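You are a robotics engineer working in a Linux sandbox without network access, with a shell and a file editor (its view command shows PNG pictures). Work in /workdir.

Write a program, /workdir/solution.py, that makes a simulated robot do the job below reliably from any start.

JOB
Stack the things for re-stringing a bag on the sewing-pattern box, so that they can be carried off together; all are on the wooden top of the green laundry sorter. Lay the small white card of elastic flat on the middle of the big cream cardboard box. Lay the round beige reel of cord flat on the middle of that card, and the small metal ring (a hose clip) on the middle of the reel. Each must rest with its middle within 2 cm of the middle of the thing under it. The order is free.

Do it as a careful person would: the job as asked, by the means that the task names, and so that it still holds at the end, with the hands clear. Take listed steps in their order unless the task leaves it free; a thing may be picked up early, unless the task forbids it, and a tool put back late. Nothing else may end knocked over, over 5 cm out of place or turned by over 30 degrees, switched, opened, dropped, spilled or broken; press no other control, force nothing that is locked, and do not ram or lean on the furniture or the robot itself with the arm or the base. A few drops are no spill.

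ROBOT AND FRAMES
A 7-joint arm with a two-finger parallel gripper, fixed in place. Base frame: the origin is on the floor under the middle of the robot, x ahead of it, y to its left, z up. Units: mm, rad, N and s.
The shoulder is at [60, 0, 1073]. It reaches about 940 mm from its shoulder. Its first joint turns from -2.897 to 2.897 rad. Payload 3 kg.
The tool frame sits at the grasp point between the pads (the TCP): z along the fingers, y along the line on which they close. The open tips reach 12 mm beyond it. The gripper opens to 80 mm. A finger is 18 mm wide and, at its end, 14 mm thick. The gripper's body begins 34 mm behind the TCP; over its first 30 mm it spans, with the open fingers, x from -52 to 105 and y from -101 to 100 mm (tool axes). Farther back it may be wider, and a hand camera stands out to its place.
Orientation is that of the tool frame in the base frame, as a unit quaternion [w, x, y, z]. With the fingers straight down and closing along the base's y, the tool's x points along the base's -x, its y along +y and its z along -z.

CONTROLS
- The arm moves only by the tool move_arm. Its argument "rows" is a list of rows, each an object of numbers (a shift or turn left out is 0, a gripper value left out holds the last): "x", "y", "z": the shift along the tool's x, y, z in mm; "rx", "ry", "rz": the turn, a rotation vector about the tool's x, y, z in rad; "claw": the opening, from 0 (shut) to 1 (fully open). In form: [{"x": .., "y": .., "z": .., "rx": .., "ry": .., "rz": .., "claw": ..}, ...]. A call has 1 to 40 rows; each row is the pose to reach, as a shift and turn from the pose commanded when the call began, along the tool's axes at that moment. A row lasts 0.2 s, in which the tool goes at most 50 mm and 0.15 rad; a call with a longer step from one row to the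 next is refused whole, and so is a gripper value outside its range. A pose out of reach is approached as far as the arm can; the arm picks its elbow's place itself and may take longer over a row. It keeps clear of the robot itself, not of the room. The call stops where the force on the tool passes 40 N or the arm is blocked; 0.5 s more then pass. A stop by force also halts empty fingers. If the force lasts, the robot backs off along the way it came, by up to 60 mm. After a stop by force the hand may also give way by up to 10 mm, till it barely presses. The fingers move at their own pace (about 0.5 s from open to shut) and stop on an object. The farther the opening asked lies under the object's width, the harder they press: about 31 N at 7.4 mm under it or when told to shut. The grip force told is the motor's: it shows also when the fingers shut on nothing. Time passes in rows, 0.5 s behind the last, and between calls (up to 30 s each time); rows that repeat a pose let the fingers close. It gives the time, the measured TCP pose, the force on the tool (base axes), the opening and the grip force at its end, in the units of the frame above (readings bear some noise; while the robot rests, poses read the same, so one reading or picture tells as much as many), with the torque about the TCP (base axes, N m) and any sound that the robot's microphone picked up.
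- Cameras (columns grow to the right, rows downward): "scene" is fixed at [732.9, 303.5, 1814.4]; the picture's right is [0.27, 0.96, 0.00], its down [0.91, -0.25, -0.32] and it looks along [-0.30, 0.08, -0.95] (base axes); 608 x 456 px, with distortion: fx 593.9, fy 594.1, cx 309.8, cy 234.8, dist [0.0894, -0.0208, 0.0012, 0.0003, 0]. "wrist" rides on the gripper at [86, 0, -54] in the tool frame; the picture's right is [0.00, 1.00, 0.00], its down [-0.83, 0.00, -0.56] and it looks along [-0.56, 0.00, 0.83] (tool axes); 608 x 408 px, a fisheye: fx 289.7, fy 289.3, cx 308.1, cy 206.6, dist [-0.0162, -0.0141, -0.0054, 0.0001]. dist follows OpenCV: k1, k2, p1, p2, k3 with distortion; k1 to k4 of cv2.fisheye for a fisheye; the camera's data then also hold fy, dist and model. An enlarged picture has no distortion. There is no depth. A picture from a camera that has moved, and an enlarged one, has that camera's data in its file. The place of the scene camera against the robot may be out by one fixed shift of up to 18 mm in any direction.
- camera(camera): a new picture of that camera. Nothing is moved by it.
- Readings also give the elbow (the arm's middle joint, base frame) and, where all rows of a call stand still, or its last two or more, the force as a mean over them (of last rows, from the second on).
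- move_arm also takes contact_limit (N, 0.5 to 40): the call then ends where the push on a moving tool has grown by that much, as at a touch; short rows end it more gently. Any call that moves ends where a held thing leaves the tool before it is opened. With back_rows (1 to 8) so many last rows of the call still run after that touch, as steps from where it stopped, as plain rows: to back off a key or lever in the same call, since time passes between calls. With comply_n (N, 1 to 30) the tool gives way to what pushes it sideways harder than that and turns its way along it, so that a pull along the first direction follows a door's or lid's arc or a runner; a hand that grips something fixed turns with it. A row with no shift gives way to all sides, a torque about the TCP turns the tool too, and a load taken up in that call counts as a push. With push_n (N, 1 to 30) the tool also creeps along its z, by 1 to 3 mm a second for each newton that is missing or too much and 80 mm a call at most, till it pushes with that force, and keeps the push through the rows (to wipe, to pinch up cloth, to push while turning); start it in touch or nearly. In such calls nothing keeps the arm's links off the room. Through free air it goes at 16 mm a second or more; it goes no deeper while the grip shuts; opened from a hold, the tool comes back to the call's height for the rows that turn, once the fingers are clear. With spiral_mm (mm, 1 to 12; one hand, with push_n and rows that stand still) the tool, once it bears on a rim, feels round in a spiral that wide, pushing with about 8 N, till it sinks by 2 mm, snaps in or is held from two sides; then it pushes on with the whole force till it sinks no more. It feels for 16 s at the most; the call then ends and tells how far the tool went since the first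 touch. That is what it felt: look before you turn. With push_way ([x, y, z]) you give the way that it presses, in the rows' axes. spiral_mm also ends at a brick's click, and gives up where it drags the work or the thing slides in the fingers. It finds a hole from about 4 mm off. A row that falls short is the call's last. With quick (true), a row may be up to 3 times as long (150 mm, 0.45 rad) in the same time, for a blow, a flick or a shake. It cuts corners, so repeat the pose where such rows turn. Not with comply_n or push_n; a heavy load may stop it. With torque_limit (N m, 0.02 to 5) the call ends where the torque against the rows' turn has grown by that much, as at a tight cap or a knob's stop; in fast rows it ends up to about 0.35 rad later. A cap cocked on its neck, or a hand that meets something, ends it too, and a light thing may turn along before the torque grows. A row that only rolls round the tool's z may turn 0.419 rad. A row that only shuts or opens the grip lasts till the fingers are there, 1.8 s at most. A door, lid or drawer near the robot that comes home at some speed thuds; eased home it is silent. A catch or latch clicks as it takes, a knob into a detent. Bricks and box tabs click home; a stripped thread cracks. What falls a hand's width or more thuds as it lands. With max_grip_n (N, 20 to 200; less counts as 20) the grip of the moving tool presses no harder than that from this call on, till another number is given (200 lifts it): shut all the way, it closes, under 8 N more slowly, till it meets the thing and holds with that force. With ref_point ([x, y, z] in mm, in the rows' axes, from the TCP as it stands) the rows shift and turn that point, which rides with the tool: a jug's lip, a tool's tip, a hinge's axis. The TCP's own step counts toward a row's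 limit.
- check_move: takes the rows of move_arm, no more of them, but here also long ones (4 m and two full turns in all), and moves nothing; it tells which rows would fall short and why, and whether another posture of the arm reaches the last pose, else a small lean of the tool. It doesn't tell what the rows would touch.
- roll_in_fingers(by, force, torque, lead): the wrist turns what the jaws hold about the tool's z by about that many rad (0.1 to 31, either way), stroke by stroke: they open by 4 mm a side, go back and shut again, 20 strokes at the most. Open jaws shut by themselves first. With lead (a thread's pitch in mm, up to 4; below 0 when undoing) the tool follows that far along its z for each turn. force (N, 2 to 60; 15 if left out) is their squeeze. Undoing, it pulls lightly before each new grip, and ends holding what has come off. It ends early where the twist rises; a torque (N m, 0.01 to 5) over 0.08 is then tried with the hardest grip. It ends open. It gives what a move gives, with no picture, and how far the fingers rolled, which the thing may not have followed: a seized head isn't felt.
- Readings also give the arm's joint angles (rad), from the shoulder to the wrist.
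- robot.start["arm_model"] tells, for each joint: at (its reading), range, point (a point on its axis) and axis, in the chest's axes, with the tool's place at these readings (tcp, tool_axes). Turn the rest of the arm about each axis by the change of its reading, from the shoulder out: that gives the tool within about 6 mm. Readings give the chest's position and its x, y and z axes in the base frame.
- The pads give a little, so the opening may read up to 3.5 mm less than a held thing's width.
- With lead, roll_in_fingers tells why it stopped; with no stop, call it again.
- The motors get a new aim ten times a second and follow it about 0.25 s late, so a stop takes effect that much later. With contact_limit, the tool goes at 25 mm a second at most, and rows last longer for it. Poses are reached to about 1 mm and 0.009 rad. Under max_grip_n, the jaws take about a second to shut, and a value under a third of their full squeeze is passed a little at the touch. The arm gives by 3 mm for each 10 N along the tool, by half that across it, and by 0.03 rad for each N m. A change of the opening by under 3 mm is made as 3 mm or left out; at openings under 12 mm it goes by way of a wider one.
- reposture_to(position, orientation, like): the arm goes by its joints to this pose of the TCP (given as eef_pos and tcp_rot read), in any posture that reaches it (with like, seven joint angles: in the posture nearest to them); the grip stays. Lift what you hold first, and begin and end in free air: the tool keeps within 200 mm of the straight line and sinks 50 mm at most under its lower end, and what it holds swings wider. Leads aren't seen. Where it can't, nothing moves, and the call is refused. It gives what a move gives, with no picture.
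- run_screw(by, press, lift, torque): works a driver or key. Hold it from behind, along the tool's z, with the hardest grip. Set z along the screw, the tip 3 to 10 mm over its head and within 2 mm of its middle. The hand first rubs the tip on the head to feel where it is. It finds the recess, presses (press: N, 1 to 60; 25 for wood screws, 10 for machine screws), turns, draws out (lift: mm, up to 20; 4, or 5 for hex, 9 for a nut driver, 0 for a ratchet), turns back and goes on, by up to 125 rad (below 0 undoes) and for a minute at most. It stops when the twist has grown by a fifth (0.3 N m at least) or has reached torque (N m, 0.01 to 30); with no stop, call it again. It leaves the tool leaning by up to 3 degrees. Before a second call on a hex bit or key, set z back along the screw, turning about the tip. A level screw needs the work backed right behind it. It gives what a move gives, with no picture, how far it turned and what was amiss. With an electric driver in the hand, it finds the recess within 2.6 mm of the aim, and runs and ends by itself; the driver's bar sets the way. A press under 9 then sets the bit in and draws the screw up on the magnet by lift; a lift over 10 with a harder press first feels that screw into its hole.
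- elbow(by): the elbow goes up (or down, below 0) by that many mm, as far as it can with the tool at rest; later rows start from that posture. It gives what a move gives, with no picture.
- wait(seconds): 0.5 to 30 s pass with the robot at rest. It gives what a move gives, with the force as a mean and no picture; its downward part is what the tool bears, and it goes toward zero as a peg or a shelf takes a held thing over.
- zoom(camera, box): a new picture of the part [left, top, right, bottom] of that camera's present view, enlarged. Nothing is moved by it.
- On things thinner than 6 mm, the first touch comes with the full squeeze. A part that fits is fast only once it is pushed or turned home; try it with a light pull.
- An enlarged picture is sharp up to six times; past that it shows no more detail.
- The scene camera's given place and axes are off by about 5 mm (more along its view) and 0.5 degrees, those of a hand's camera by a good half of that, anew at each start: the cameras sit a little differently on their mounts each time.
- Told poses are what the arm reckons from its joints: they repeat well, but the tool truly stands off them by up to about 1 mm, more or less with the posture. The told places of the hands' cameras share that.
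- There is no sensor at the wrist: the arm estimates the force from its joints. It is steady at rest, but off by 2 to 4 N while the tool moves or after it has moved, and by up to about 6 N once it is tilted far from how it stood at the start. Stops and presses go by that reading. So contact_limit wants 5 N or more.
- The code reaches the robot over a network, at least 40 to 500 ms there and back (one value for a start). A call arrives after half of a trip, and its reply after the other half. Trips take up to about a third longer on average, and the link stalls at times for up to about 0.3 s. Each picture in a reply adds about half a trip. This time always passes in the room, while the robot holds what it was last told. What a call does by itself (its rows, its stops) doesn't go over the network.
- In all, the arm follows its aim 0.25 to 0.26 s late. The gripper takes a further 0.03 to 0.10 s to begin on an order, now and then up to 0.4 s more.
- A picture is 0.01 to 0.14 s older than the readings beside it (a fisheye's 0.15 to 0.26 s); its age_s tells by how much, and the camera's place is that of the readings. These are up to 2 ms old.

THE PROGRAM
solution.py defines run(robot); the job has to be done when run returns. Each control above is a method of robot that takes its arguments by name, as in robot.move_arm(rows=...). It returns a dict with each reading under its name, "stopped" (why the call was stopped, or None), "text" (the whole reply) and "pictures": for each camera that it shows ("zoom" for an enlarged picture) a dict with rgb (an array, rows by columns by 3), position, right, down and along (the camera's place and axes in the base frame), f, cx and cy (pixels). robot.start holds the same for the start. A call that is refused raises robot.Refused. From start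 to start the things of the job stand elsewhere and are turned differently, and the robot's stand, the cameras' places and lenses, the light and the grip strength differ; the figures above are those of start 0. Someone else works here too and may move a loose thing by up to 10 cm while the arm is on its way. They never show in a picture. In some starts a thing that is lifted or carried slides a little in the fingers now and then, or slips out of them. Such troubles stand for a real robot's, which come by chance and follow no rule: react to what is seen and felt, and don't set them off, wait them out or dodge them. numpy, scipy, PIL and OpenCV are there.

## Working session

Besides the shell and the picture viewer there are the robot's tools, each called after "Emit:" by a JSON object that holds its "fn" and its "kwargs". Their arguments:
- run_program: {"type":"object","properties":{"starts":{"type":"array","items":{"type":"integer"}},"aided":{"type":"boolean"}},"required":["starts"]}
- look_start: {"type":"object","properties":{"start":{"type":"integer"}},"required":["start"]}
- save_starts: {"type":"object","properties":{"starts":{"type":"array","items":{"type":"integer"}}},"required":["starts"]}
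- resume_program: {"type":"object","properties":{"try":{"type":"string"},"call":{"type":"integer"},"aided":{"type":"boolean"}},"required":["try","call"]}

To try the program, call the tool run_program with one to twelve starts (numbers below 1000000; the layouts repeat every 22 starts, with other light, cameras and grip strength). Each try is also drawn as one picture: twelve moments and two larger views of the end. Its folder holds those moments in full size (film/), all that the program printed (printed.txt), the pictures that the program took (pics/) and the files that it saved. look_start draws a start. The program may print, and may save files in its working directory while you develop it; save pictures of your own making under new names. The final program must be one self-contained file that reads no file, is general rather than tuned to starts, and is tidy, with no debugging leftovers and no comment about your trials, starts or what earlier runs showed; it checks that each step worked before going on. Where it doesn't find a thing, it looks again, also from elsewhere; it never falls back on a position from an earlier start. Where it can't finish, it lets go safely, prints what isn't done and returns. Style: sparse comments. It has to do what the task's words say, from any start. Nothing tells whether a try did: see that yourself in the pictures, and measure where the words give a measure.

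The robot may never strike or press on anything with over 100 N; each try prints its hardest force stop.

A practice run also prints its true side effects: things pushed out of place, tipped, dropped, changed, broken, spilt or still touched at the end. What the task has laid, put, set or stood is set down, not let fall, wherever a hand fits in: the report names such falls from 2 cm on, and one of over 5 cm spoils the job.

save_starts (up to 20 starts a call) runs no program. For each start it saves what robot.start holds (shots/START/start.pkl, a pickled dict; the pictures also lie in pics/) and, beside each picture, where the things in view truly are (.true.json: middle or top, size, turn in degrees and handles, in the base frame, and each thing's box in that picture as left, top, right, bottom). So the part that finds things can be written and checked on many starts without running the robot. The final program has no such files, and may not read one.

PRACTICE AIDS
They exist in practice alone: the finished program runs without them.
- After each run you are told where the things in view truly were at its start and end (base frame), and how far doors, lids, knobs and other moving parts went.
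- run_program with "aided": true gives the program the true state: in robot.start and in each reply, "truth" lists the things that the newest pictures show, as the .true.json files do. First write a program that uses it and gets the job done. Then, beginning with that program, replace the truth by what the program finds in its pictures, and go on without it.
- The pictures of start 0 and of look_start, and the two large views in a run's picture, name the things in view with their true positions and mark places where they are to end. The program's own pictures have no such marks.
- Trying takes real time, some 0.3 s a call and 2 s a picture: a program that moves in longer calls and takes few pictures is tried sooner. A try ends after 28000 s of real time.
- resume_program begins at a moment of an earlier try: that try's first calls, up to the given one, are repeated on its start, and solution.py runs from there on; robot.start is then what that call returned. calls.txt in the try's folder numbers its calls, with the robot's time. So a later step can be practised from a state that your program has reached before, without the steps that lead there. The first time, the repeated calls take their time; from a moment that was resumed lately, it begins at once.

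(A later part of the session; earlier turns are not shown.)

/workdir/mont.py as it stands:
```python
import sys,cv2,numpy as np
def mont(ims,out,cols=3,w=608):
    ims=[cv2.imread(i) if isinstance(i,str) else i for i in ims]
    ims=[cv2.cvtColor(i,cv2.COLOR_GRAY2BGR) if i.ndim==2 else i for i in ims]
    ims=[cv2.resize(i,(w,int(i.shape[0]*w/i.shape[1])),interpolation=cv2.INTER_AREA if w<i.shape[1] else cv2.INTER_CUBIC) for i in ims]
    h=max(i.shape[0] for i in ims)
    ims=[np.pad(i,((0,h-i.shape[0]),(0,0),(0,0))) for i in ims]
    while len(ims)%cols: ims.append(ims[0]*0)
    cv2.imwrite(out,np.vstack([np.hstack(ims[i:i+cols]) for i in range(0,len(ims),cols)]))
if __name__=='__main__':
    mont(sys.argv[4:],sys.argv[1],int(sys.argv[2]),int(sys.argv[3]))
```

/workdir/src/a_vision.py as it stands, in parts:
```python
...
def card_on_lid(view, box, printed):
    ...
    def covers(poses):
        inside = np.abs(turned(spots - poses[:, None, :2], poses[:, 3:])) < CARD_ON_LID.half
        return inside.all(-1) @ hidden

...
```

```bash
cd /workdir && cat src/z_debug.py build.sh t4.py dev.py; ls runs | tail -30
```

```text
# ---- development only
import pickle, time, copy
_N={BOX:'pattern box',CARD:'elastic card',REEL:'cord reel',CLIP:'large hose clip',DISH:'trinket dish'}
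_T={}; _LOG=[]; _PUR={}; _J=[]; _PICS=[]; _IM={}
np.set_printoptions(precision=1,suppress=True,linewidth=200)
class _Spy:
    def __init__(s,r):
        s.r=r; s.start=r.start; s.n=0; s.note(r.start)
    def note(s,o):
        for t in o.get('truth',[]):
            if t['name']=='colour catcher box': _PUR[tuple(t['centre'])]=t
            if t['name'] in _T and t['name'] in _N.values() and not (_J and _J[0].hold) and np.abs(np.subtract(t['centre'],_T[t['name']]['centre'])).max()>8: print('   truth moved',t['name'],_T[t['name']]['centre'],t['centre'],t['yaw'],t['tilt'])
            _T[t['name']]=t
        for k,p in o.get('pictures',{}).items(): p['file']=f'{s.n:03d}_{k}'; _IM[p['file']]={**p,'rgb':cv2.imencode('.jpg',p['rgb'],[cv2.IMWRITE_JPEG_QUALITY,98,cv2.IMWRITE_JPEG_SAMPLING_FACTOR,cv2.IMWRITE_JPEG_SAMPLING_FACTOR_444])[1]}
    def __getattr__(s,k):
        def f(**a):
            o=getattr(s.r,k)(**a); s.n+=1; s.note(o); j=_J[0]
            if k=='move_arm':
                j.arm.reading=o; p=j.arm.pose
                print(f" {s.n} t{o['time']} mv{len(a['rows'])}",np.r_[p[:3],np.degrees(p[3:])],'F',o['ft_force'],'op',o['opening'],o['gripper_force'],'q7',o['joint angles'][6],round(j.arm.posture(p[None])[2][0],2),'st',j.arm.stretch(p[None])[0].round(),(o['stopped'] or '')[:90],[l for l in o['text'].split('\n') if 'sound' in l or 'heard' in l] or '')
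            elif k in('camera','zoom'):
                _PICS.append(dict(file=list(o['pictures'].values())[0]['file'],cam=a['camera'],reading={q:v for q,v in j.arm.reading.items() if q in('eef_pos','tcp_rot','opening','joint angles')},truth=copy.deepcopy(_T),hold=j.hold and vars(j.hold.at(j.arm.pose))))
                if j.hold and _N[j.hold.thing.name] in _T:
                    t=_T[_N[j.hold.thing.name]]; h=j.hold.at(j.arm.pose)
                    print('   held true-model',turned(t['centre'][:2]-h.xy,-j.arm.pose[3]),round(t['foot_top_z'][0]-h.foot,1),'tilt',t['tilt'])
            return o
        return f
_refind=World.refind
def _rf(s,view,name,radius,centre=None):
    rec=dict(file=view.lens.get('file'),open=np.packbits(view.open),name=name,radius=radius,centre=centre,position=view.position.copy(),axes=view.axes.copy(),things={k:dict(vars(v)) for k,v in s.things.items()},worktop=dict(vars(s.worktop)),cartons=[dict(vars(b)) for b in s.cartons],truth=copy.deepcopy(_T))
    _LOG.append(rec)
    r=_refind(s,view,name,radius,centre); t=_T.get(_N[name])
    m=f"   see {rec['file']} {name[:4]} "
    if r:
        m+=f"{r.xy} foot {r.foot:.0f} score {r.score:.2f}"
        if t: m+=f" ERR {r.xy-t['centre'][:2]} dz {r.foot-t['foot_top_z'][0]:.0f} dyaw {0 if name in (REEL,DISH) else wrapped(np.degrees(r.yaw)-t['yaw'],180):.0f}"
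    else: m+='NOT FOUND'
    print(m)
    if OVERRIDE and t:
        r=s.things[name]=Thing(name,np.array(t['centre'][:2]),t['foot_top_z'][0],np.radians(t['yaw']),1.)
    return r
World.refind=_rf
_fc=find_cartons
def find_cartons(views,worktop,centre):
    b=_fc(views,worktop,centre)
    m=f'   top {np.degrees(worktop.heading):.1f} {worktop.front:.0f} cartons '+' '.join(f'{x.xy}{x.half}' for x in b)
    if _PUR and b:
        c=np.vstack([t['centre'][:2]+turned(combinations([-55,55],[-20,20]),np.radians(t['yaw'])) for t in _PUR.values()])
        tb=[Block(np.array(t['centre'][:2]),np.radians(t['yaw']),(55,20),0) for t in _PUR.values()]
        m+=f' dist {min(x.beside(centre) for x in b):.0f} true {min(x.beside(centre) for x in tb):.0f} stickout {np.min([x.beside(c) for x in b],0).max():.0f}'
    print(m); return b
_ji=Job.__init__
def _init(s,r):
    _J.append(s); s.hold=None; _ji(s,r)
Job.__init__=_init
_run=run
def run(robot):
    import io,contextlib,traceback
    buf=io.StringIO()
    with contextlib.redirect_stdout(buf):
        try: _run(_Spy(robot))
        except Exception: print(traceback.format_exc().replace('\n ','\n.'))
    open('log.txt','w').write(buf.getvalue())
    pickle.dump((_LOG,_PICS,_IM),open('log.pkl','wb'))
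    print('\n'.join(l[:150] for l in buf.getvalue().split('\n') if l and l[0]!=' '))
#!/bin/bash
cd /workdir
cat src/a_vision.py src/b_arm.py src/c_job.py > main.py
case $1 in
 final) cp main.py solution.py;;
 truth) (cat main.py; echo "OVERRIDE=True"; cat src/z_debug.py $2) > solution.py;;
 *) (cat main.py; echo "OVERRIDE=False"; cat src/z_debug.py $2) > solution.py;;
esac
python3 -c "import solution"
from dev import *
import main
from main import *
import sys
np.set_printoptions(precision=2,suppress=True,linewidth=220)
N={BOX:'pattern box',CARD:'elastic card',REEL:'cord reel',CLIP:'large hose clip'}
def tt(T,n):
    t=T[N[n]];return Thing(n,np.array(t['centre'][:2]),t['foot_top_z'][0],np.radians(t['yaw']))
def cases(runs):
  for r in runs:
    L,P,I=runlog(r);m=pr=None
    for p in P:
        rec=[l for l in L if l['file']==p['file']]
        if not rec: continue
        v=View(I[p['file']]);v.open=np.unpackbits(rec[0]['open'])[:v.open.size].reshape(v.open.shape)
        R=Rotation.from_quat(np.roll(p['reading']['tcp_rot'],-1));T=p['truth']
        if p['cam']=='wrist':
            if m is None: m=mounting_error(v,np.array(p['reading']['eef_pos']),R,p['reading']['opening'],matches(v,BOX,868,tt(T,BOX).xy,30)[0])
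            v=v.remounted(*R.apply(m))
            if pr is None: pr=lid_print(v,matches(v,BOX,868,tt(T,BOX).xy,30)[0])
        W=World();W.worktop=Worktop(**rec[0]['worktop']);W.things.update({n:tt(T,n) for n in N})
        W.printed=pr;b=matches(v,BOX,868,tt(T,BOX).xy,10)
        if b and b[0].score>0: W.things[BOX]=b[0]
        for n in N:
            t=W.things[n]
            if p['hold'] and p['hold']['name']==n or T[N[n]]['tilt']>3: continue
            if ('zoom' in p['file'])!=(n==CLIP): continue
            if p['cam']=='wrist' and length(t.xy-p['reading']['eef_pos'][:2])>130: continue
            if n==CLIP and not v.shows(v.pixels(at_height(t.xy,t.top)[None,None])).all(): continue
            u=copy.copy(v);u.open=v.open.copy()
            for q in W.riders(n):
                if not(p['hold'] and p['hold']['name']==q.name): u=u.without([q.hull(2)])
            kind=('table' if t.foot<870 else 'stack')+('+hold' if p['hold'] else '')+('+cover' if n==CARD and [q for q in W.riders(n) if q.foot<t.top+2] else '')
            yield r,p['file'],n,kind,u,W,t
def evaluate(C,n,shape,label=''):
    out={}
    for r,f,nn,kind,u,W,t in C:
        if nn!=n: continue
        m=W.search(u,n,t.xy,130 if n!=CLIP else 40,shape)
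        ok=lambda q: length(q.xy-t.xy)<(6 if u.position[2]<1500 else 30) and (shape.round or abs(wrapped(q.yaw-t.yaw,np.pi))<.2)
        g=[q for q in m if ok(q)];b=[q.score for q in m if not ok(q)]
        loc=refined(u,n,(*t.xy,t.foot,t.yaw),shape)
        out.setdefault(kind,[]).append((g[0].score if g else -1,max(b+[-1]),loc.score,length((g[0] if g and u.position[2]<1500 else t).xy-t.xy),r,f))
    for k,v in out.items():
        a=np.array([x[:4] for x in v]);w=(a[:,0]-a[:,1]).argmin()
        print(label,n[:4],k,len(a),'true',np.sort(a[:,0])[:3],np.median(a[:,0]).round(2),'false',-np.sort(-a[:,1])[:2],'err',a[:,3].max().round(1),'worst',v[w][4:],a[w,:2])
if __name__=='__main__':
    C=list(cases(sys.argv[1:]))
    for n in (N if not os.environ.get("ONLY") else [CARD]): evaluate(C,n,SHAPES[n])
import json,pickle,glob,os,numpy as np,cv2
from mont import mont
def load(path):
    c=json.load(open(path[:-4]+'.json'))
    for k in ('position','right','down','along','dist'):
        if k in c: c[k]=np.array(c[k],float)
    c['rgb']=cv2.imread(path)[...,::-1].copy()
    return c
def truth(i):
    T={}
    for cam in ('scene','wrist'):
        for t in json.load(open(f'shots/{i}/pics/000_{cam}.true.json'))['things']:
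            T.setdefault(t['name'],t)
    return T
def proj(c,P):
    d=P-c['position']
    x,y,z=d@c['right'],d@c['down'],d@c['along']
    k=c.get('dist')
    if c.get('model')=='fisheye':
        r=np.hypot(x,y)+1e-9;t=np.arctan2(r,z);t2=t*t
        s=t*(1+t2*(k[0]+t2*(k[1]+t2*(k[2]+t2*k[3]))))/r;a,b=x*s,y*s
    else:
        a,b=x/z,y/z
        if k is not None:
            r=a*a+b*b;s=1+r*(k[0]+r*(k[1]+r*k[4]))
            a,b=a*s+2*k[2]*a*b+k[3]*(r+2*a*a),b*s+k[2]*(r+2*b*b)+2*k[3]*a*b
    return c['cx']+c['f']*a,c['cy']+c.get('fy',c['f'])*b
def ortho(c,ctr,yaw,hx,hy,S):
    x,y=np.meshgrid(np.arange(-hx,hx,1/S),np.arange(hy,-hy,-1/S))
    P=np.stack([ctr[0]+x*np.cos(yaw)-y*np.sin(yaw),ctr[1]+x*np.sin(yaw)+y*np.cos(yaw),x*0+ctr[2]],-1)
    u,v=proj(c,P)
    return cv2.remap(c['rgb'][...,::-1].copy(),u.astype('f4'),v.astype('f4'),cv2.INTER_LINEAR)
def grid(im,hx,hy,S,step):
    g=im.copy()
    for t in range(-(hx//step)*step,hx,step): cv2.line(g,(int((t+hx)*S),0),(int((t+hx)*S),2000),(0,255,0),1); cv2.putText(im,str(t),(int((t+hx)*S),12),0,.4,(0,255,255))
    for t in range(-(hy//step)*step,hy,step): cv2.line(g,(0,int((hy-t)*S)),(2000,int((hy-t)*S)),(0,255,0),1); cv2.putText(im,str(t),(0,int((hy-t)*S)),0,.4,(0,255,255))
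    return cv2.addWeighted(im,.7,g,.3,0)
def runlog(r):
    L,P,I=pickle.load(open(f'runs/{r}/log.pkl','rb'))
    for p in I.values(): p['rgb']=cv2.imdecode(p['rgb'],1)
    return L,P,I
def show(items,cols=3,w=560):
    cache={};ims=[]
    for r,n in items:
        if r not in cache: cache[r]=runlog(r)[2]
        k=[k for k in cache[r] if int(k[:3])==n][0]
        im=cache[r][k]['rgb'][...,::-1].copy();cv2.putText(im,f'{r} {k}',(5,16),0,.55,(0,255,0),1);ims.append(im)
    mont(ims,'pics/a.png',cols,w)
002_start5
003_start5
004_start0
004_start3
005_start1
005_start4
005_start7
005_start9
006_start1
```

```bash
cd /workdir && grep -n "hovering already" src/c_job.py; sed -n 180,290p src/c_job.py; ls start0/pics
```

```text
184:        if self.arm.position[2] < thing.foot + HOVER + 40:  # hovering already: keep this way of holding
    def grasp(self, thing, xy, foot):
        """The best pose to take the thing in so that it can be set down there, or None."""
        poses, cost = self.grasps(thing)
        cost += self.cost(poses, HOVER, thing, thing.foot) + 0.3 * np.abs(poses[:, 3] - self.arm.pose[3])
        if self.arm.position[2] < thing.foot + HOVER + 40:  # hovering already: keep this way of holding
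            cost += 1.5 * (np.abs(poses[:, 3:] - self.arm.pose[3:]) > (0.09, 0.04)).any(1)
        best, least = None, np.inf
        for lean in sorted(LEANS, key=abs):
            i = np.where(poses[:, 4] == lean, cost, np.inf).argmin()
            if poses[i, 4] == lean and cost[i] < least:
                total = cost[i] + self.set_down(Hold(thing, poses[i]), xy, foot, poses[i, 3])[1]
                if total < least:
                    best, least = poses[i], total
        return best

    def overlook(self, xy, turn=0.0):
        """A pose above everything from which the wrist camera sees this place well."""
        bearing, worktop = self.arm.bearing(xy), self.world.worktop
        back, aside = combinations(np.arange(0, 400, 20), np.arange(0, 160, 20)).T
        places = xy - back[:, None] * unit(bearing) - aside[:, None] * unit(worktop.heading)
        poses = np.array([(*place, SAFE_HEIGHT, bearing + turn, 0.0) for place in places])
        fine = (self.arm.stretch(poses) < EASY_STRETCH + 20) & (worktop.depth(places) < SORTER_DEPTH - 145)
        return poses[np.where(fine, length(places - xy), 1e4 - back - aside).argmin()]

    def routes(self, start, goal):
        yield [goal]
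        worktop, lowest = self.world.worktop, max(start[2], goal[2])
        for z in np.arange(lowest, max(SAFE_HEIGHT + 25, lowest + 1), 25):
            for pull in (0, 50, 100, 160):
                corners = []
                for pose in (start, goal):
                    back = np.clip(worktop.depth(pose[:2]) - 110, 0, pull)
                    corners.append(np.array([*(pose[:2] - back * unit(worktop.heading)), z, *pose[3:]]))
                first, last = corners
                yield [first, last, goal]
                yield [first, np.r_[first[:3], last[3:]], last, goal]
                yield [raised(start, z - start[2]), np.r_[last[:3], first[3:]], last, goal]

    def route(self, goal, hold):
        """Corners of the lowest way to the goal that keeps clear of everything."""
        start = self.arm.pose
        ends = np.array([start, goal])
        wanted = min(self.room(ends, hold) - 2, 20)
        reach = max(self.arm.stretch(ends).max() + 1, MOST_STRETCH)
        best, widest = None, min(wanted, 3)
        for corners in self.routes(start, goal):
            poses = np.vstack([between(a, b, 15, 0.12) for a, b in zip([start] + corners, corners)])
            if self.arm.stretch(poses).max() > reach:
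                continue
            room = self.room(poses, hold)
            if room >= wanted:
                return corners
            if room > widest:
                best, widest = corners, room
        if best is None:
            raise Trouble("there is no clear way for the hand")
        return best


# ---------------------------------------------------------------- the job

NEARBY = 130.0  # how far round its last place a thing is first looked for
WELL_CENTRED, CENTRED = 9.0, 16.0
GRIP_FORCE = {CARD: 20.0, REEL: 30.0, CLIP: 25.0}
TOUCH_FORCE, BUMP_FORCE = 6.0, 10.0
MOST_STEPS = 24


class Job:
    def __init__(self, robot):
        self.robot = robot
        self.arm = Arm(robot)
        self.world = World()
        self.planner = Planner(self.arm, self.world)
        self.things = self.world.things
        self.mount = np.zeros((2, 3))
        self.overviews = []
        self.hold = None
        self.laid = set()

    # Looking

    def picture(self, camera):
        return self.robot.camera(camera=camera)["pictures"][camera]

    def enlarged(self, camera, view, thing, radius):
        middle = at_height(thing.xy, thing.top)
        size = np.array(view.open.shape[::-1])
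        half = np.clip(radius / view.pixel_size(middle), size[0] / 12, size[1] / 3)
        centre = np.clip(view.pixels(middle), half, size - half)
        box = [int(v) for v in (*(centre - half), *(centre + half))]
        return self.robot.zoom(camera=camera, box=box)["pictures"]["zoom"]

    def wrist_view(self, picture=None):
        tool = self.arm.rotation
        hulls = [tool.apply(surface([[(a - 3, b + 3) for a, b in box]], 20)) + self.arm.position
                 for box in finger_boxes(self.arm.opening) + HAND_BODY]
        if self.hold:
            hulls.append(self.hold.at(self.arm.pose).hull(4))
        return View(picture or self.picture("wrist")).remounted(*tool.apply(self.mount)).without(hulls)

    def look_for(self, name, view, centre=None, radius=NEARBY):
        """Find a thing in a wrist picture; the small clip is confirmed in enlargements."""
        if name != CLIP:
            return self.world.refind(view, name, radius, centre)
        known = [self.things[CLIP]] if centre is None else []
        centre = known[0].xy if known else centre
        for spot in known + self.world.search(view, CLIP, centre, radius, CLIP_SPOT)[:3]:
            if self.world.refind(self.wrist_view(self.enlarged("wrist", view, spot, 55)), CLIP, 35, spot.xy):
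                return self.things[CLIP]
        return self.world.refind(view, CLIP, min(radius, NEARBY), centre)
000_scene.json
000_scene.png
000_wrist.json
000_wrist.png
```

View /workdir/start0/pics/000_scene.png

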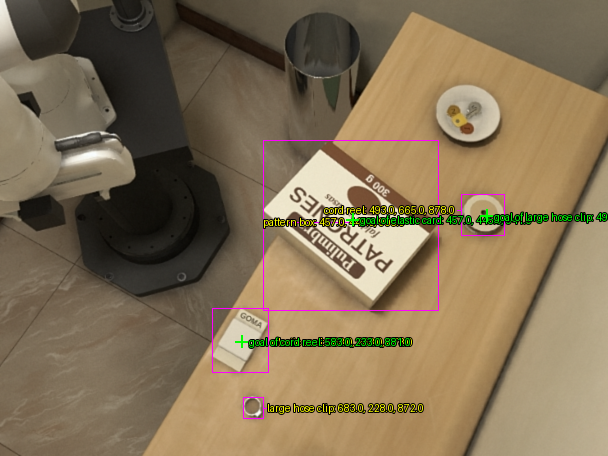

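```bash
cd /workdir && sed -i 's/inside = np.abs(turned(spots - poses\[:, None, :2\], poses\[:, 3:\]))/inside = np.abs(turned(spots - poses[:, None, :2], -poses[:, 3:]))/' src/a_vision.py && ./build.sh dev && time ONLY=1 python3 t4.py 005_start1 005_start4 005_start7 005_start9
```

```text
 card table 16 true [0.19 0.2  0.2 ] 0.21 false [-0.01 -0.15] err 2.6 worst ('005_start9', '008_wrist') [ 0.22 -0.01]
 card stack 2 true [0.18 0.2 ] 0.19 false [-0.11 -0.19] err 1.5 worst ('005_start9', '031_wrist') [ 0.2  -0.11]
 card stack+hold 2 true [0.16 0.26] 0.21 false [-0.11 -0.19] err 2.1 worst ('005_start1', '033_wrist') [ 0.16 -0.11]
 card stack+cover 4 true [0.1  0.11 0.12] 0.12 false [-0.15 -0.15] err 2.8 worst ('005_start1', '059_wrist') [ 0.1  -0.15]
 card stack+hold+cover 2 true [-0.08  0.03] -0.02 false [-0.18 -0.23] err 3.2 worst ('005_start1', '053_wrist') [-0.08 -0.23]
 card table+hold 1 true [-1.] -1.0 false [-0.39] err 0.0 worst ('005_start7', '039_wrist') [-1.   -0.39]
 card table+cover 1 true [0.16] 0.16 false [-0.25] err 2.1 worst ('005_start7', '045_wrist') [ 0.16 -0.25]
real	0m35.157s
user	0m48.696s
sys	0m3.226s
```

Emit:
{"fn": "run_program", "kwargs": {"starts": [0,1,2], "aided": true}}

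```text
start 0: the program ran to its end; ended at 186 s after 83 calls; force stops 0; side effects: none; picture: runs/007_start0/film.png
truly, at the start (base frame, mm): elastic card middle [583.0, 233.0, 873.0], turned 45.0 degrees; pattern box middle [457.0, 445.0, 903.0], turned -146.0 degrees; cord reel middle [493.0, 665.0, 878.0], turned 22.0 degrees; large hose clip middle [683.0, 228.0, 872.0], turned 28.0 degrees
truly, at the end (base frame, mm): elastic card middle [460.0, 445.0, 943.0], turned 45.0 degrees; pattern box middle [457.0, 445.0, 903.0], turned -146.0 degrees; cord reel middle [460.0, 444.0, 958.0], turned 21.0 degrees; large hose clip middle [462.0, 446.0, 972.0], turned 44.0 degrees; coin middle [337.0, 697.0, 877.0], turned 155.0 degrees; coin middle [299.0, 687.0, 877.0], turned 75.0 degrees; door key middle [315.0, 703.0, 880.0], turned 105.0 degrees; trinket dish middle [315.0, 703.0, 880.0], turned 75.0 degrees; sorter middle drawer middle [583.0, 371.0, 751.0], slid to 0.0 (shut 0.0, open 257.0); coin middle [304.0, 723.0, 879.0], turned 114.0 degrees; sorter left drawer middle [319.0, 636.0, 751.0], slid to 0.0 (shut 0.0, open 257.0); colour catcher box middle [836.0, 257.0, 948.0], turned -45.0 degrees
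truly, parts that move: sorter middle drawer slides from 0 (shut) to 257 (open) mm: 0 at the start, 0 to 0 on the way, 0 at the end; sorter left drawer slides from 0 (shut) to 257 (open) mm: 0 at the start, 0 to 0 on the way, 0 at the end; sorter right drawer slides from 0 (shut) to 257 (open) mm: 0 at the start, 0 to 0 on the way, 0 at the end
Trying again: the card of elastic is not in the fingers.
Done: the card, the reel and the hose clip are stacked on the box.

start 1: the program ran to its end; ended at 152 s after 80 calls; force stops 0; side effects: none; picture: runs/007_start1/film.png
truly, at the start (base frame, mm): elastic card middle [681.0, 44.0, 873.0], turned 45.0 degrees; pattern box middle [559.0, 346.0, 903.0], turned -128.0 degrees; cord reel middle [481.0, 604.0, 878.0], turned -98.0 degrees; large hose clip middle [616.0, 145.0, 872.0], turned 134.0 degrees; sorter middle drawer middle [619.0, 194.0, 751.0], slid to 0.0 (shut 0.0, open 257.0)
truly, at the end (base frame, mm): elastic card middle [560.0, 346.0, 943.0], turned 45.0 degrees; pattern box middle [559.0, 346.0, 903.0], turned -128.0 degrees; cord reel middle [561.0, 347.0, 958.0], turned -98.0 degrees; large hose clip middle [561.0, 348.0, 972.0], turned 143.0 degrees; coin middle [359.0, 534.0, 877.0], turned 155.0 degrees; door key middle [337.0, 540.0, 880.0], turned 105.0 degrees; trinket dish middle [337.0, 539.0, 880.0], turned 75.0 degrees; coin middle [321.0, 523.0, 877.0], turned 75.0 degrees; sorter middle drawer middle [619.0, 194.0, 751.0], slid to 0.0 (shut 0.0, open 257.0); coin middle [326.0, 559.0, 879.0], turned 114.0 degrees; sorter left drawer middle [354.0, 459.0, 751.0], slid to 0.0 (shut 0.0, open 257.0); colour catcher box middle [871.0, 80.0, 948.0],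 turned -45.0 degrees; colour catcher box middle [912.0, 119.0, 948.0], turned -43.0 degrees
truly, parts that move: sorter middle drawer slides from 0 (shut) to 257 (open) mm: 0 at the start, 0 to 0 on the way, 0 at the end; sorter left drawer slides from 0 (shut) to 257 (open) mm: 0 at the start, 0 to 0 on the way, 0 at the end; sorter right drawer slides from 0 (shut) to 257 (open) mm: 0 at the start, 0 to 0 on the way, 0 at the end
Done: the card, the reel and the hose clip are stacked on the box.

start 2: the program ran to its end; ended at 171 s after 91 calls; force stops 0; side effects: none; picture: runs/007_start2/film.png
truly, at the start (base frame, mm): elastic card middle [426.0, 402.0, 873.0], turned 45.0 degrees; pattern box middle [656.0, 467.0, 903.0], turned 68.0 degrees; cord reel middle [360.0, 531.0, 878.0], turned 146.0 degrees; large hose clip middle [713.0, 211.0, 872.0], turned 106.0 degrees; colour catcher box middle [800.0, 292.0, 948.0], turned -45.0 degrees; sorter middle drawer middle [548.0, 407.0, 751.0], slid to 0.0 (shut 0.0, open 257.0); colour catcher box middle [842.0, 331.0, 948.0], turned -43.0 degrees; colour catcher box middle [895.0, 204.0, 948.0], turned -42.0 degrees
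truly, at the end (base frame, mm): elastic card middle [655.0, 465.0, 943.0], turned 45.0 degrees; pattern box middle [656.0, 467.0, 903.0], turned 68.0 degrees; cord reel middle [654.0, 463.0, 958.0], turned 121.0 degrees; large hose clip middle [656.0, 463.0, 972.0], turned 128.0 degrees; colour catcher box middle [800.0, 292.0, 948.0], turned -45.0 degrees; colour catcher box middle [842.0, 331.0, 948.0], turned -43.0 degrees; colour catcher box middle [895.0, 204.0, 948.0], turned -42.0 degrees; colour catcher box middle [935.0, 240.0, 948.0], turned -47.0 degrees
truly, parts that move: sorter middle drawer slides from 0 (shut) to 257 (open) mm: 0 at the start, 0 to 0 on the way, 0 at the end; sorter left drawer slides from 0 (shut) to 257 (open) mm: 0 at the start, 0 to 0 on the way, 0 at the end; sorter right drawer slides from 0 (shut) to 257 (open) mm: 0 at the start, 0 to 0 on the way, 0 at the end
Trying again: the reel of cord is not in the fingers.
Done: the card, the reel and the hose clip are stacked on the box.
```

```bash
cd /workdir && cut -c1-190 runs/007_start0/log.txt | sed 's/ q7 [-0-9. ]*st/ st/'
```

```text
   top 44.9 530 cartons 
   see 000_scene dish [293.6 710.2] foot 868 score 0.43
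   see 000_scene card [567.5 235. ] foot 868 score 0.20 ERR [-15.5   2. ] dz 0 dyaw 0
   see 000_scene reel [474.4 673.2] foot 868 score 0.39 ERR [-18.6   8.2] dz 0 dyaw 0
   see 001_zoom hose NOT FOUND
   see 002_zoom hose NOT FOUND
   see 003_zoom hose NOT FOUND
   see 004_zoom hose [670.3 230.7] foot 868 score 0.38 ERR [-12.7   2.7] dz 0 dyaw 0
 5 t14.5 mv11 [ 438.3  449.5 1072.6   50.1   -0.3] F [-2.4, -0.7, 1.0] op 80.1 0.0 st 542.0  
   see 006_wrist patt [456.9 445.3] foot 868 score 0.20 ERR [-0.1  0.3] dz 0 dyaw -0
 7 t17.5 mv3 [ 402.3  390.7 1072.8   48.7    0.3] F [0.4, 0.3, 0.7] op 80.1 0.0 st 477.0  
   see 008_wrist patt [456.2 445.4] foot 868 score 0.22 ERR [-0.8  0.4] dz 0 dyaw -0
   see 008_wrist card [584.7 232.8] foot 868 score 0.19 ERR [ 1.7 -0.2] dz 0 dyaw 0
   see 008_wrist reel NOT FOUND
   top 45.1 533 cartons [982.1 222.1][ 98.1 220.8]
 9 t22.8 mv8 [ 584.7  232.1 1073.3   24.1    0. ] F [-1.4, -0.3, 1.0] op 80.1 0.1 st 528.0  
   see 010_wrist patt [454.1 444.8] foot 868 score 0.21 ERR [-2.9 -0.2] dz 0 dyaw 0
   see 010_wrist card [581.8 233.1] foot 868 score 0.21 ERR [-1.2  0.1] dz 0 dyaw -0
   top 45.1 533 cartons [985.1 217.8][ 98.5 218.4] dist 79 true 106 stickout -3
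   see 010_wrist card [581.7 233.1] foot 868 score 0.21 ERR [-1.3  0.1] dz 0 dyaw 0
 11 t31.0 mv3 [ 584.5  232.4 1073.3   24.1    0. ] F [-1.4, -0.3, 1.0] op 74.9 0.1 st 528.0  
 12 t34.7 mv12 [581.8 233.2 957.1 -45.    0.1] F [0.2, 0.1, 1.6] op 74.9 0.1 st 492.0  
   see 013_wrist patt NOT FOUND
   see 013_wrist card [581.4 235. ] foot 868 score 0.21 ERR [-1.6  2. ] dz 0 dyaw 0
 14 t39.6 mv13 [581.5 234.4 896.8 -45.    0.1] F [-0.4, 0.4, 3.0] op 74.9 0.1 st 485.0  
   see 015_wrist card [581.6 235.1] foot 868 score 0.23 ERR [-1.4  2.1] dz 0 dyaw 0
 16 t42.7 mv7 [581.1 235.3 881.7 -45.    0. ] F [-0.5, -0.7, 2.6] op 74.9 0.1 st 484.0  
 17 t45.0 mv3 [581.2 235.3 881.6 -45.   -0.3] F [-0.6, -0.4, 2.3] op 52.5 18.0 st 484.0  
 18 t46.8 mv4 [580.9 235.5 906.7 -45.   -0.3] F [-0.8, 0.6, 0.5] op 52.5 18.3 st 486.0  
 19 t48.6 mv4 [581.5 235.9 986.8 -44.9  -0.1] F [0.2, -0.4, 0.9] op 52.5 17.7 st 499.0  
 20 t50.7 mv10 [509.2 354.1 987.4 -45.2  -0.1] F [-1.5, -1.3, 0.5] op 28.6 0.1 st 499.0 stopped in row 6: the held thing left the tool; the commanded pose is now the measured o
Trying again: the card of elastic is not in the fingers.
 21 t52.6 mv5 [ 509.1  354.2 1027.1  -45.2   -0.1] F [-0.2, -0.5, 1.4] op 0.0 11.2 st 510.0  
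 22 t56.4 mv14 [ 509.5  353.9 1073.7   38.1   -0.1] F [-1.4, -0.6, 0.0] op 0.0 11.5 st 527.0  
   see 023_wrist patt [456.1 445.5] foot 868 score 0.20 ERR [-0.9  0.5] dz 0 dyaw -0
   see 023_wrist card [532.2 316.9] foot 868 score 0.21 ERR [ 0.2 -0.1] dz 0 dyaw -0
   top 45.1 534 cartons [1001.5  211.2][ 98.  230.9] dist 229 true 245 stickout 3
   see 023_wrist card [532.1 317.1] foot 868 score 0.21 ERR [0.1 0.1] dz 0 dyaw -0
 24 t61.2 mv3 [ 509.5  353.9 1073.6   38.    -0.1] F [-1.4, -0.6, -0.1] op 74.9 0.1 st 527.0  
 25 t65.8 mv16 [532.6 317.2 957.7 134.7  14.7] F [0.0, 1.0, 1.3] op 74.9 0.0 st 504.0  
   see 026_wrist patt NOT FOUND
   see 026_wrist card [533.4 318.4] foot 868 score 0.21 ERR [1.4 1.4] dz 0 dyaw -0
 27 t71.3 mv13 [533.3 317.9 899.5 134.6  15. ] F [-1.7, -0.2, 3.8] op 74.9 0.0 st 499.0  
   see 028_wrist card [533.4 318.8] foot 868 score 0.16 ERR [1.4 1.8] dz 0 dyaw -0
 29 t74.3 mv7 [533.7 319.1 884.3 135.1  15.2] F [-1.6, 0.9, 3.0] op 74.9 0.0 st 500.0  
 30 t76.8 mv3 [533.6 319.1 884.3 135.1  15.2] F [-1.6, 0.9, 3.0] op 52.3 18.6 st 500.0  
 31 t78.6 mv4 [533.6 319.  908.8 135.1  15.4] F [-1.6, 0.7, 1.3] op 52.3 18.3 st 501.0  
 32 t80.3 mv4 [533.2 318.9 989.7 135.1  15.2] F [-1.2, -0.1, 0.1] op 52.3 18.8 st 513.0  
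 33 t82.4 mv6 [455.5 446.4 988.9 135.1  15.5] F [-0.4, -1.3, 1.5] op 52.3 18.2 st 523.0  
   held true-model [-0.3 -0.1] -0.6 tilt 1
   see 034_wrist patt [458.5 446.5] foot 868 score 0.07 ERR [1.5 1.5] dz 0 dyaw -0
 35 t84.6 mv2 [458.6 446.7 970.6 135.1  14.7] F [0.8, -0.8, 1.6] op 52.3 18.5 st 522.0  
 36 t88.4 mv16 [459.1 447.1 954.6 135.   15.3] F [-0.8, 0.0, 3.2] op 52.3 18.4 st 520.0 stopped in row 15: the force on the tool changed by as much as was asked; the commanded
 37 t90.2 mv3 [459.1 447.  954.5 135.   15.3] F [-0.7, 0.1, 1.9] op 75.4 0.0 st 520.0  
 38 t91.9 mv4 [458.9 446.6 989.6 135.   15.3] F [-0.5, -1.9, -0.5] op 75.4 0.1 st 526.0  
 39 t95.6 mv14 [ 458.9  446.6 1072.5   48.2    0. ] F [-0.3, 0.4, 2.4] op 75.4 0.0 st 551.0  
   see 040_wrist patt [456.5 445.2] foot 868 score 0.19 ERR [-0.5  0.2] dz 0 dyaw -0
   see 040_wrist card [459.2 446.3] foot 938 score 0.25 ERR [ 0.2 -0.7] dz 0 dyaw 1
   top 45.1 534 cartons [997.9 204.8][ 98.6 228.4] dist 326 true 346 stickout -3
 41 t101.4 mv6 [ 449.5  642.9 1072.5   58.6   -0.3] F [-1.0, -0.7, 1.1] op 75.4 0.1 st 696.0  
   see 042_wrist patt NOT FOUND
   see 042_wrist card NOT FOUND
   see 042_wrist reel [493.2 665.3] foot 868 score 0.38 ERR [0.2 0.3] dz 0 dyaw 0
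   see 042_wrist dish [315.  702.1] foot 868 score 0.42 ERR [ 0.  -0.9] dz 0 dyaw 0
   top 44.9 535 cartons [997.  205.7][ 97.5 228.7] dist 471 true 491 stickout -3
   see 042_wrist reel [493.2 665.3] foot 868 score 0.38 ERR [0.2 0.3] dz 0 dyaw 0
 43 t105.3 mv3 [ 449.4  642.9 1072.9   58.6   -0.3] F [-0.8, -0.7, 1.0] op 80.1 0.0 st 696.0  
 44 t107.6 mv5 [492.7 664.6 957.3  54.7  10.2] F [-0.7, 1.1, 1.5] op 80.1 0.1 st 674.0  
   see 045_wrist patt NOT FOUND
   see 045_wrist reel [492.9 665.3] foot 868 score 0.41 ERR [-0.1  0.3] dz 0 dyaw 0
 46 t111.9 mv11 [493.2 665.4 909.4  54.7   9.9] F [-1.9, -0.3, 1.4] op 80.1 0.1 st 672.0  
   see 047_wrist reel [492.8 665.4] foot 868 score 0.39 ERR [-0.2  0.4] dz 0 dyaw 0
 48 t115.5 mv10 [493.2 665.5 882.9  55.2   9.8] F [-1.5, 1.3, 3.1] op 80.1 0.1 st 672.0  
 49 t117.2 mv3 [493.3 665.5 883.   55.2   9.8] F [-1.5, 1.0, 2.9] op 62.9 30.5 st 672.0  
 50 t118.9 mv4 [493.3 665.2 907.6  55.2   9.8] F [-1.1, 0.7, 1.6] op 62.9 30.9 st 673.0  
 51 t120.8 mv5 [491.4 665.6 997.7  55.2  10.2] F [-1.5, 0.0, 0.8] op 62.9 31.3 st 680.0  
 52 t123.6 mv9 [459.4 445.8 997.9  55.2  10. ] F [-0.7, 1.0, 1.1] op 62.9 30.9 st 490.0  
   held true-model [0.3 0.4] 0.1 tilt 0
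   see 053_wrist patt [456.3 444.9] foot 868 score 0.17 ERR [-0.7 -0.1] dz 0 dyaw -1
   see 053_wrist card [459.1 446.2] foot 938 score 0.21 ERR [ 0.1 -0.8] dz 0 dyaw -1
 54 t127.7 mv2 [459.8 446.6 979.8  55.2   9.5] F [-1.6, 0.0, 2.5] op 62.9 31.2 st 488.0  
 55 t131.6 mv16 [459.3 446.9 962.7  55.1   9.9] F [-0.5, 0.6, 4.5] op 62.9 30.8 st 484.0 stopped in row 15: the force on the tool changed by as much as was asked; the command
 56 t133.3 mv3 [459.3 446.9 962.7  55.1   9.9] F [-0.3, 0.8, 3.3] op 80.1 0.1 st 484.0  
 57 t134.9 mv4 [458.7 446.9 997.6  55.1   9.9] F [-0.5, 1.1, 1.5] op 80.1 0.1 st 490.0  
 58 t136.4 mv3 [ 457.   444.6 1072.9   48.4   -0.2] F [-1.4, 0.6, 2.0] op 80.1 0.0 st 549.0  
   see 059_wrist patt [456.6 445.1] foot 868 score 0.18 ERR [-0.4  0.1] dz 0 dyaw -0
   see 059_wrist card [459.  446.7] foot 938 score 0.16 ERR [-0.  -0.3] dz 0 dyaw -1
   see 059_wrist reel [459.3 446. ] foot 948 score 0.26 ERR [ 0.3 -1. ] dz 0 dyaw 0
   top 45.1 535 cartons [998.1 205.9][ 98.6 229.6] dist 324 true 346 stickout -2
 60 t143.1 mv9 [ 670.2  230.5 1073.1   20.7    0.1] F [-0.1, 1.6, 2.2] op 80.1 0.1 st 601.0  
   top 45.1 535 cartons [1005.5  202.7][ 98.1 222.4] dist 41 true 45 stickout -2
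   see 062_zoom hose [683.  228.6] foot 868 score 0.36 ERR [0.  0.6] dz 0 dyaw 0
 63 t146.5 mv4 [ 604.8  151.2 1073.8   15.4    0.2] F [-2.1, -0.5, 1.0] op 80.1 0.1 st 520.0  
   top 44.9 535 cartons [1003.   195.8][ 98.5 220.5] dist 31 true 36 stickout -4
 65 t149.6 mv3 [ 605.   151.5 1073.7   15.5    0.1] F [-2.1, -0.6, 1.0] op 48.1 0.2 st 520.0  
 66 t151.9 mv6 [683.  228.2 955.5  15.1  -0.4] F [-1.0, 0.3, -0.4] op 48.1 0.0 st 584.0  
   see 068_zoom hose [682.4 228.6] foot 868 score 0.35 ERR [-0.6  0.6] dz 0 dyaw 0
 69 t156.8 mv13 [682.9 228.2 897.2  14.5  -0.2] F [-0.7, -0.2, 1.4] op 48.1 0.1 st 577.0  
   see 070_wrist hose [682.6 228.3] foot 868 score 0.22 ERR [-0.4  0.3] dz 0 dyaw 4
 71 t159.9 mv7 [682.  228.4 880.9  14.9   0.4] F [-1.2, 0.0, 2.1] op 48.1 0.0 st 574.0  
 72 t162.0 mv3 [682.1 228.4 881.   14.9   0.4] F [-1.2, -0.1, 2.1] op 26.0 23.5 st 574.0  
 73 t163.6 mv4 [682.  228.6 906.5  14.9   0.4] F [-0.5, -2.2, -0.6] op 26.0 23.2 st 575.0  
 74 t165.7 mv5 [ 682.4  228.6 1015.8   14.9    0.4] F [-1.6, -0.7, 1.5] op 26.0 23.2 st 593.0  
 75 t169.0 mv12 [ 458.5  445.9 1015.1   14.9    0.4] F [-1.7, -1.0, 0.4] op 26.0 23.0 st 530.0  
   held true-model [ 2.1 -0.5] -0.1 tilt 0
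   see 076_wrist patt [456.3 446.1] foot 868 score 0.14 ERR [-0.7  1.1] dz 0 dyaw -0
   see 076_wrist reel [458.4 447.2] foot 948 score 0.37 ERR [-0.6  0.2] dz 0 dyaw 0
 77 t171.8 mv2 [457.8 446.9 997.4  15.1   0.3] F [-0.8, -1.0, 2.3] op 26.0 23.0 st 526.0  
 78 t175.9 mv16 [458.6 447.6 980.8  14.9   0.5] F [-0.2, -1.0, 3.1] op 25.7 22.1 st 523.0 stopped in row 16: the force on the tool changed by as much as was asked; the commande
 79 t177.6 mv3 [458.5 447.5 980.3  14.9   0.5] F [0.1, -0.8, 3.3] op 48.6 0.1 st 522.0  
 80 t179.3 mv4 [ 458.   447.  1014.9   14.9    0.5] F [-1.6, -0.8, 1.4] op 48.6 0.0 st 530.0  
 81 t181.4 mv6 [ 456.7  446.4 1072.8   48.3    0.4] F [-1.8, -0.8, 0.9] op 48.6 0.1 st 548.0  
   see 082_wrist patt [456.7 445.2] foot 868 score 0.18 ERR [-0.3  0.2] dz 0 dyaw -0
   see 082_wrist card [460.  445.2] foot 938 score 0.16 ERR [0.  0.2] dz 0 dyaw 0
   see 082_wrist reel [460.2 443.9] foot 948 score 0.28 ERR [ 0.2 -0.1] dz 0 dyaw 0
   see 083_zoom hose [461.8 446.2] foot 968 score 0.35 ERR [-0.2  0.2] dz 0 dyaw 0
   top 44.9 535 cartons [974.2 224.1][ 98.5 179.1] dist 344 true 347 stickout -3
Done: the card, the reel and the hose clip are stacked on the box.
```

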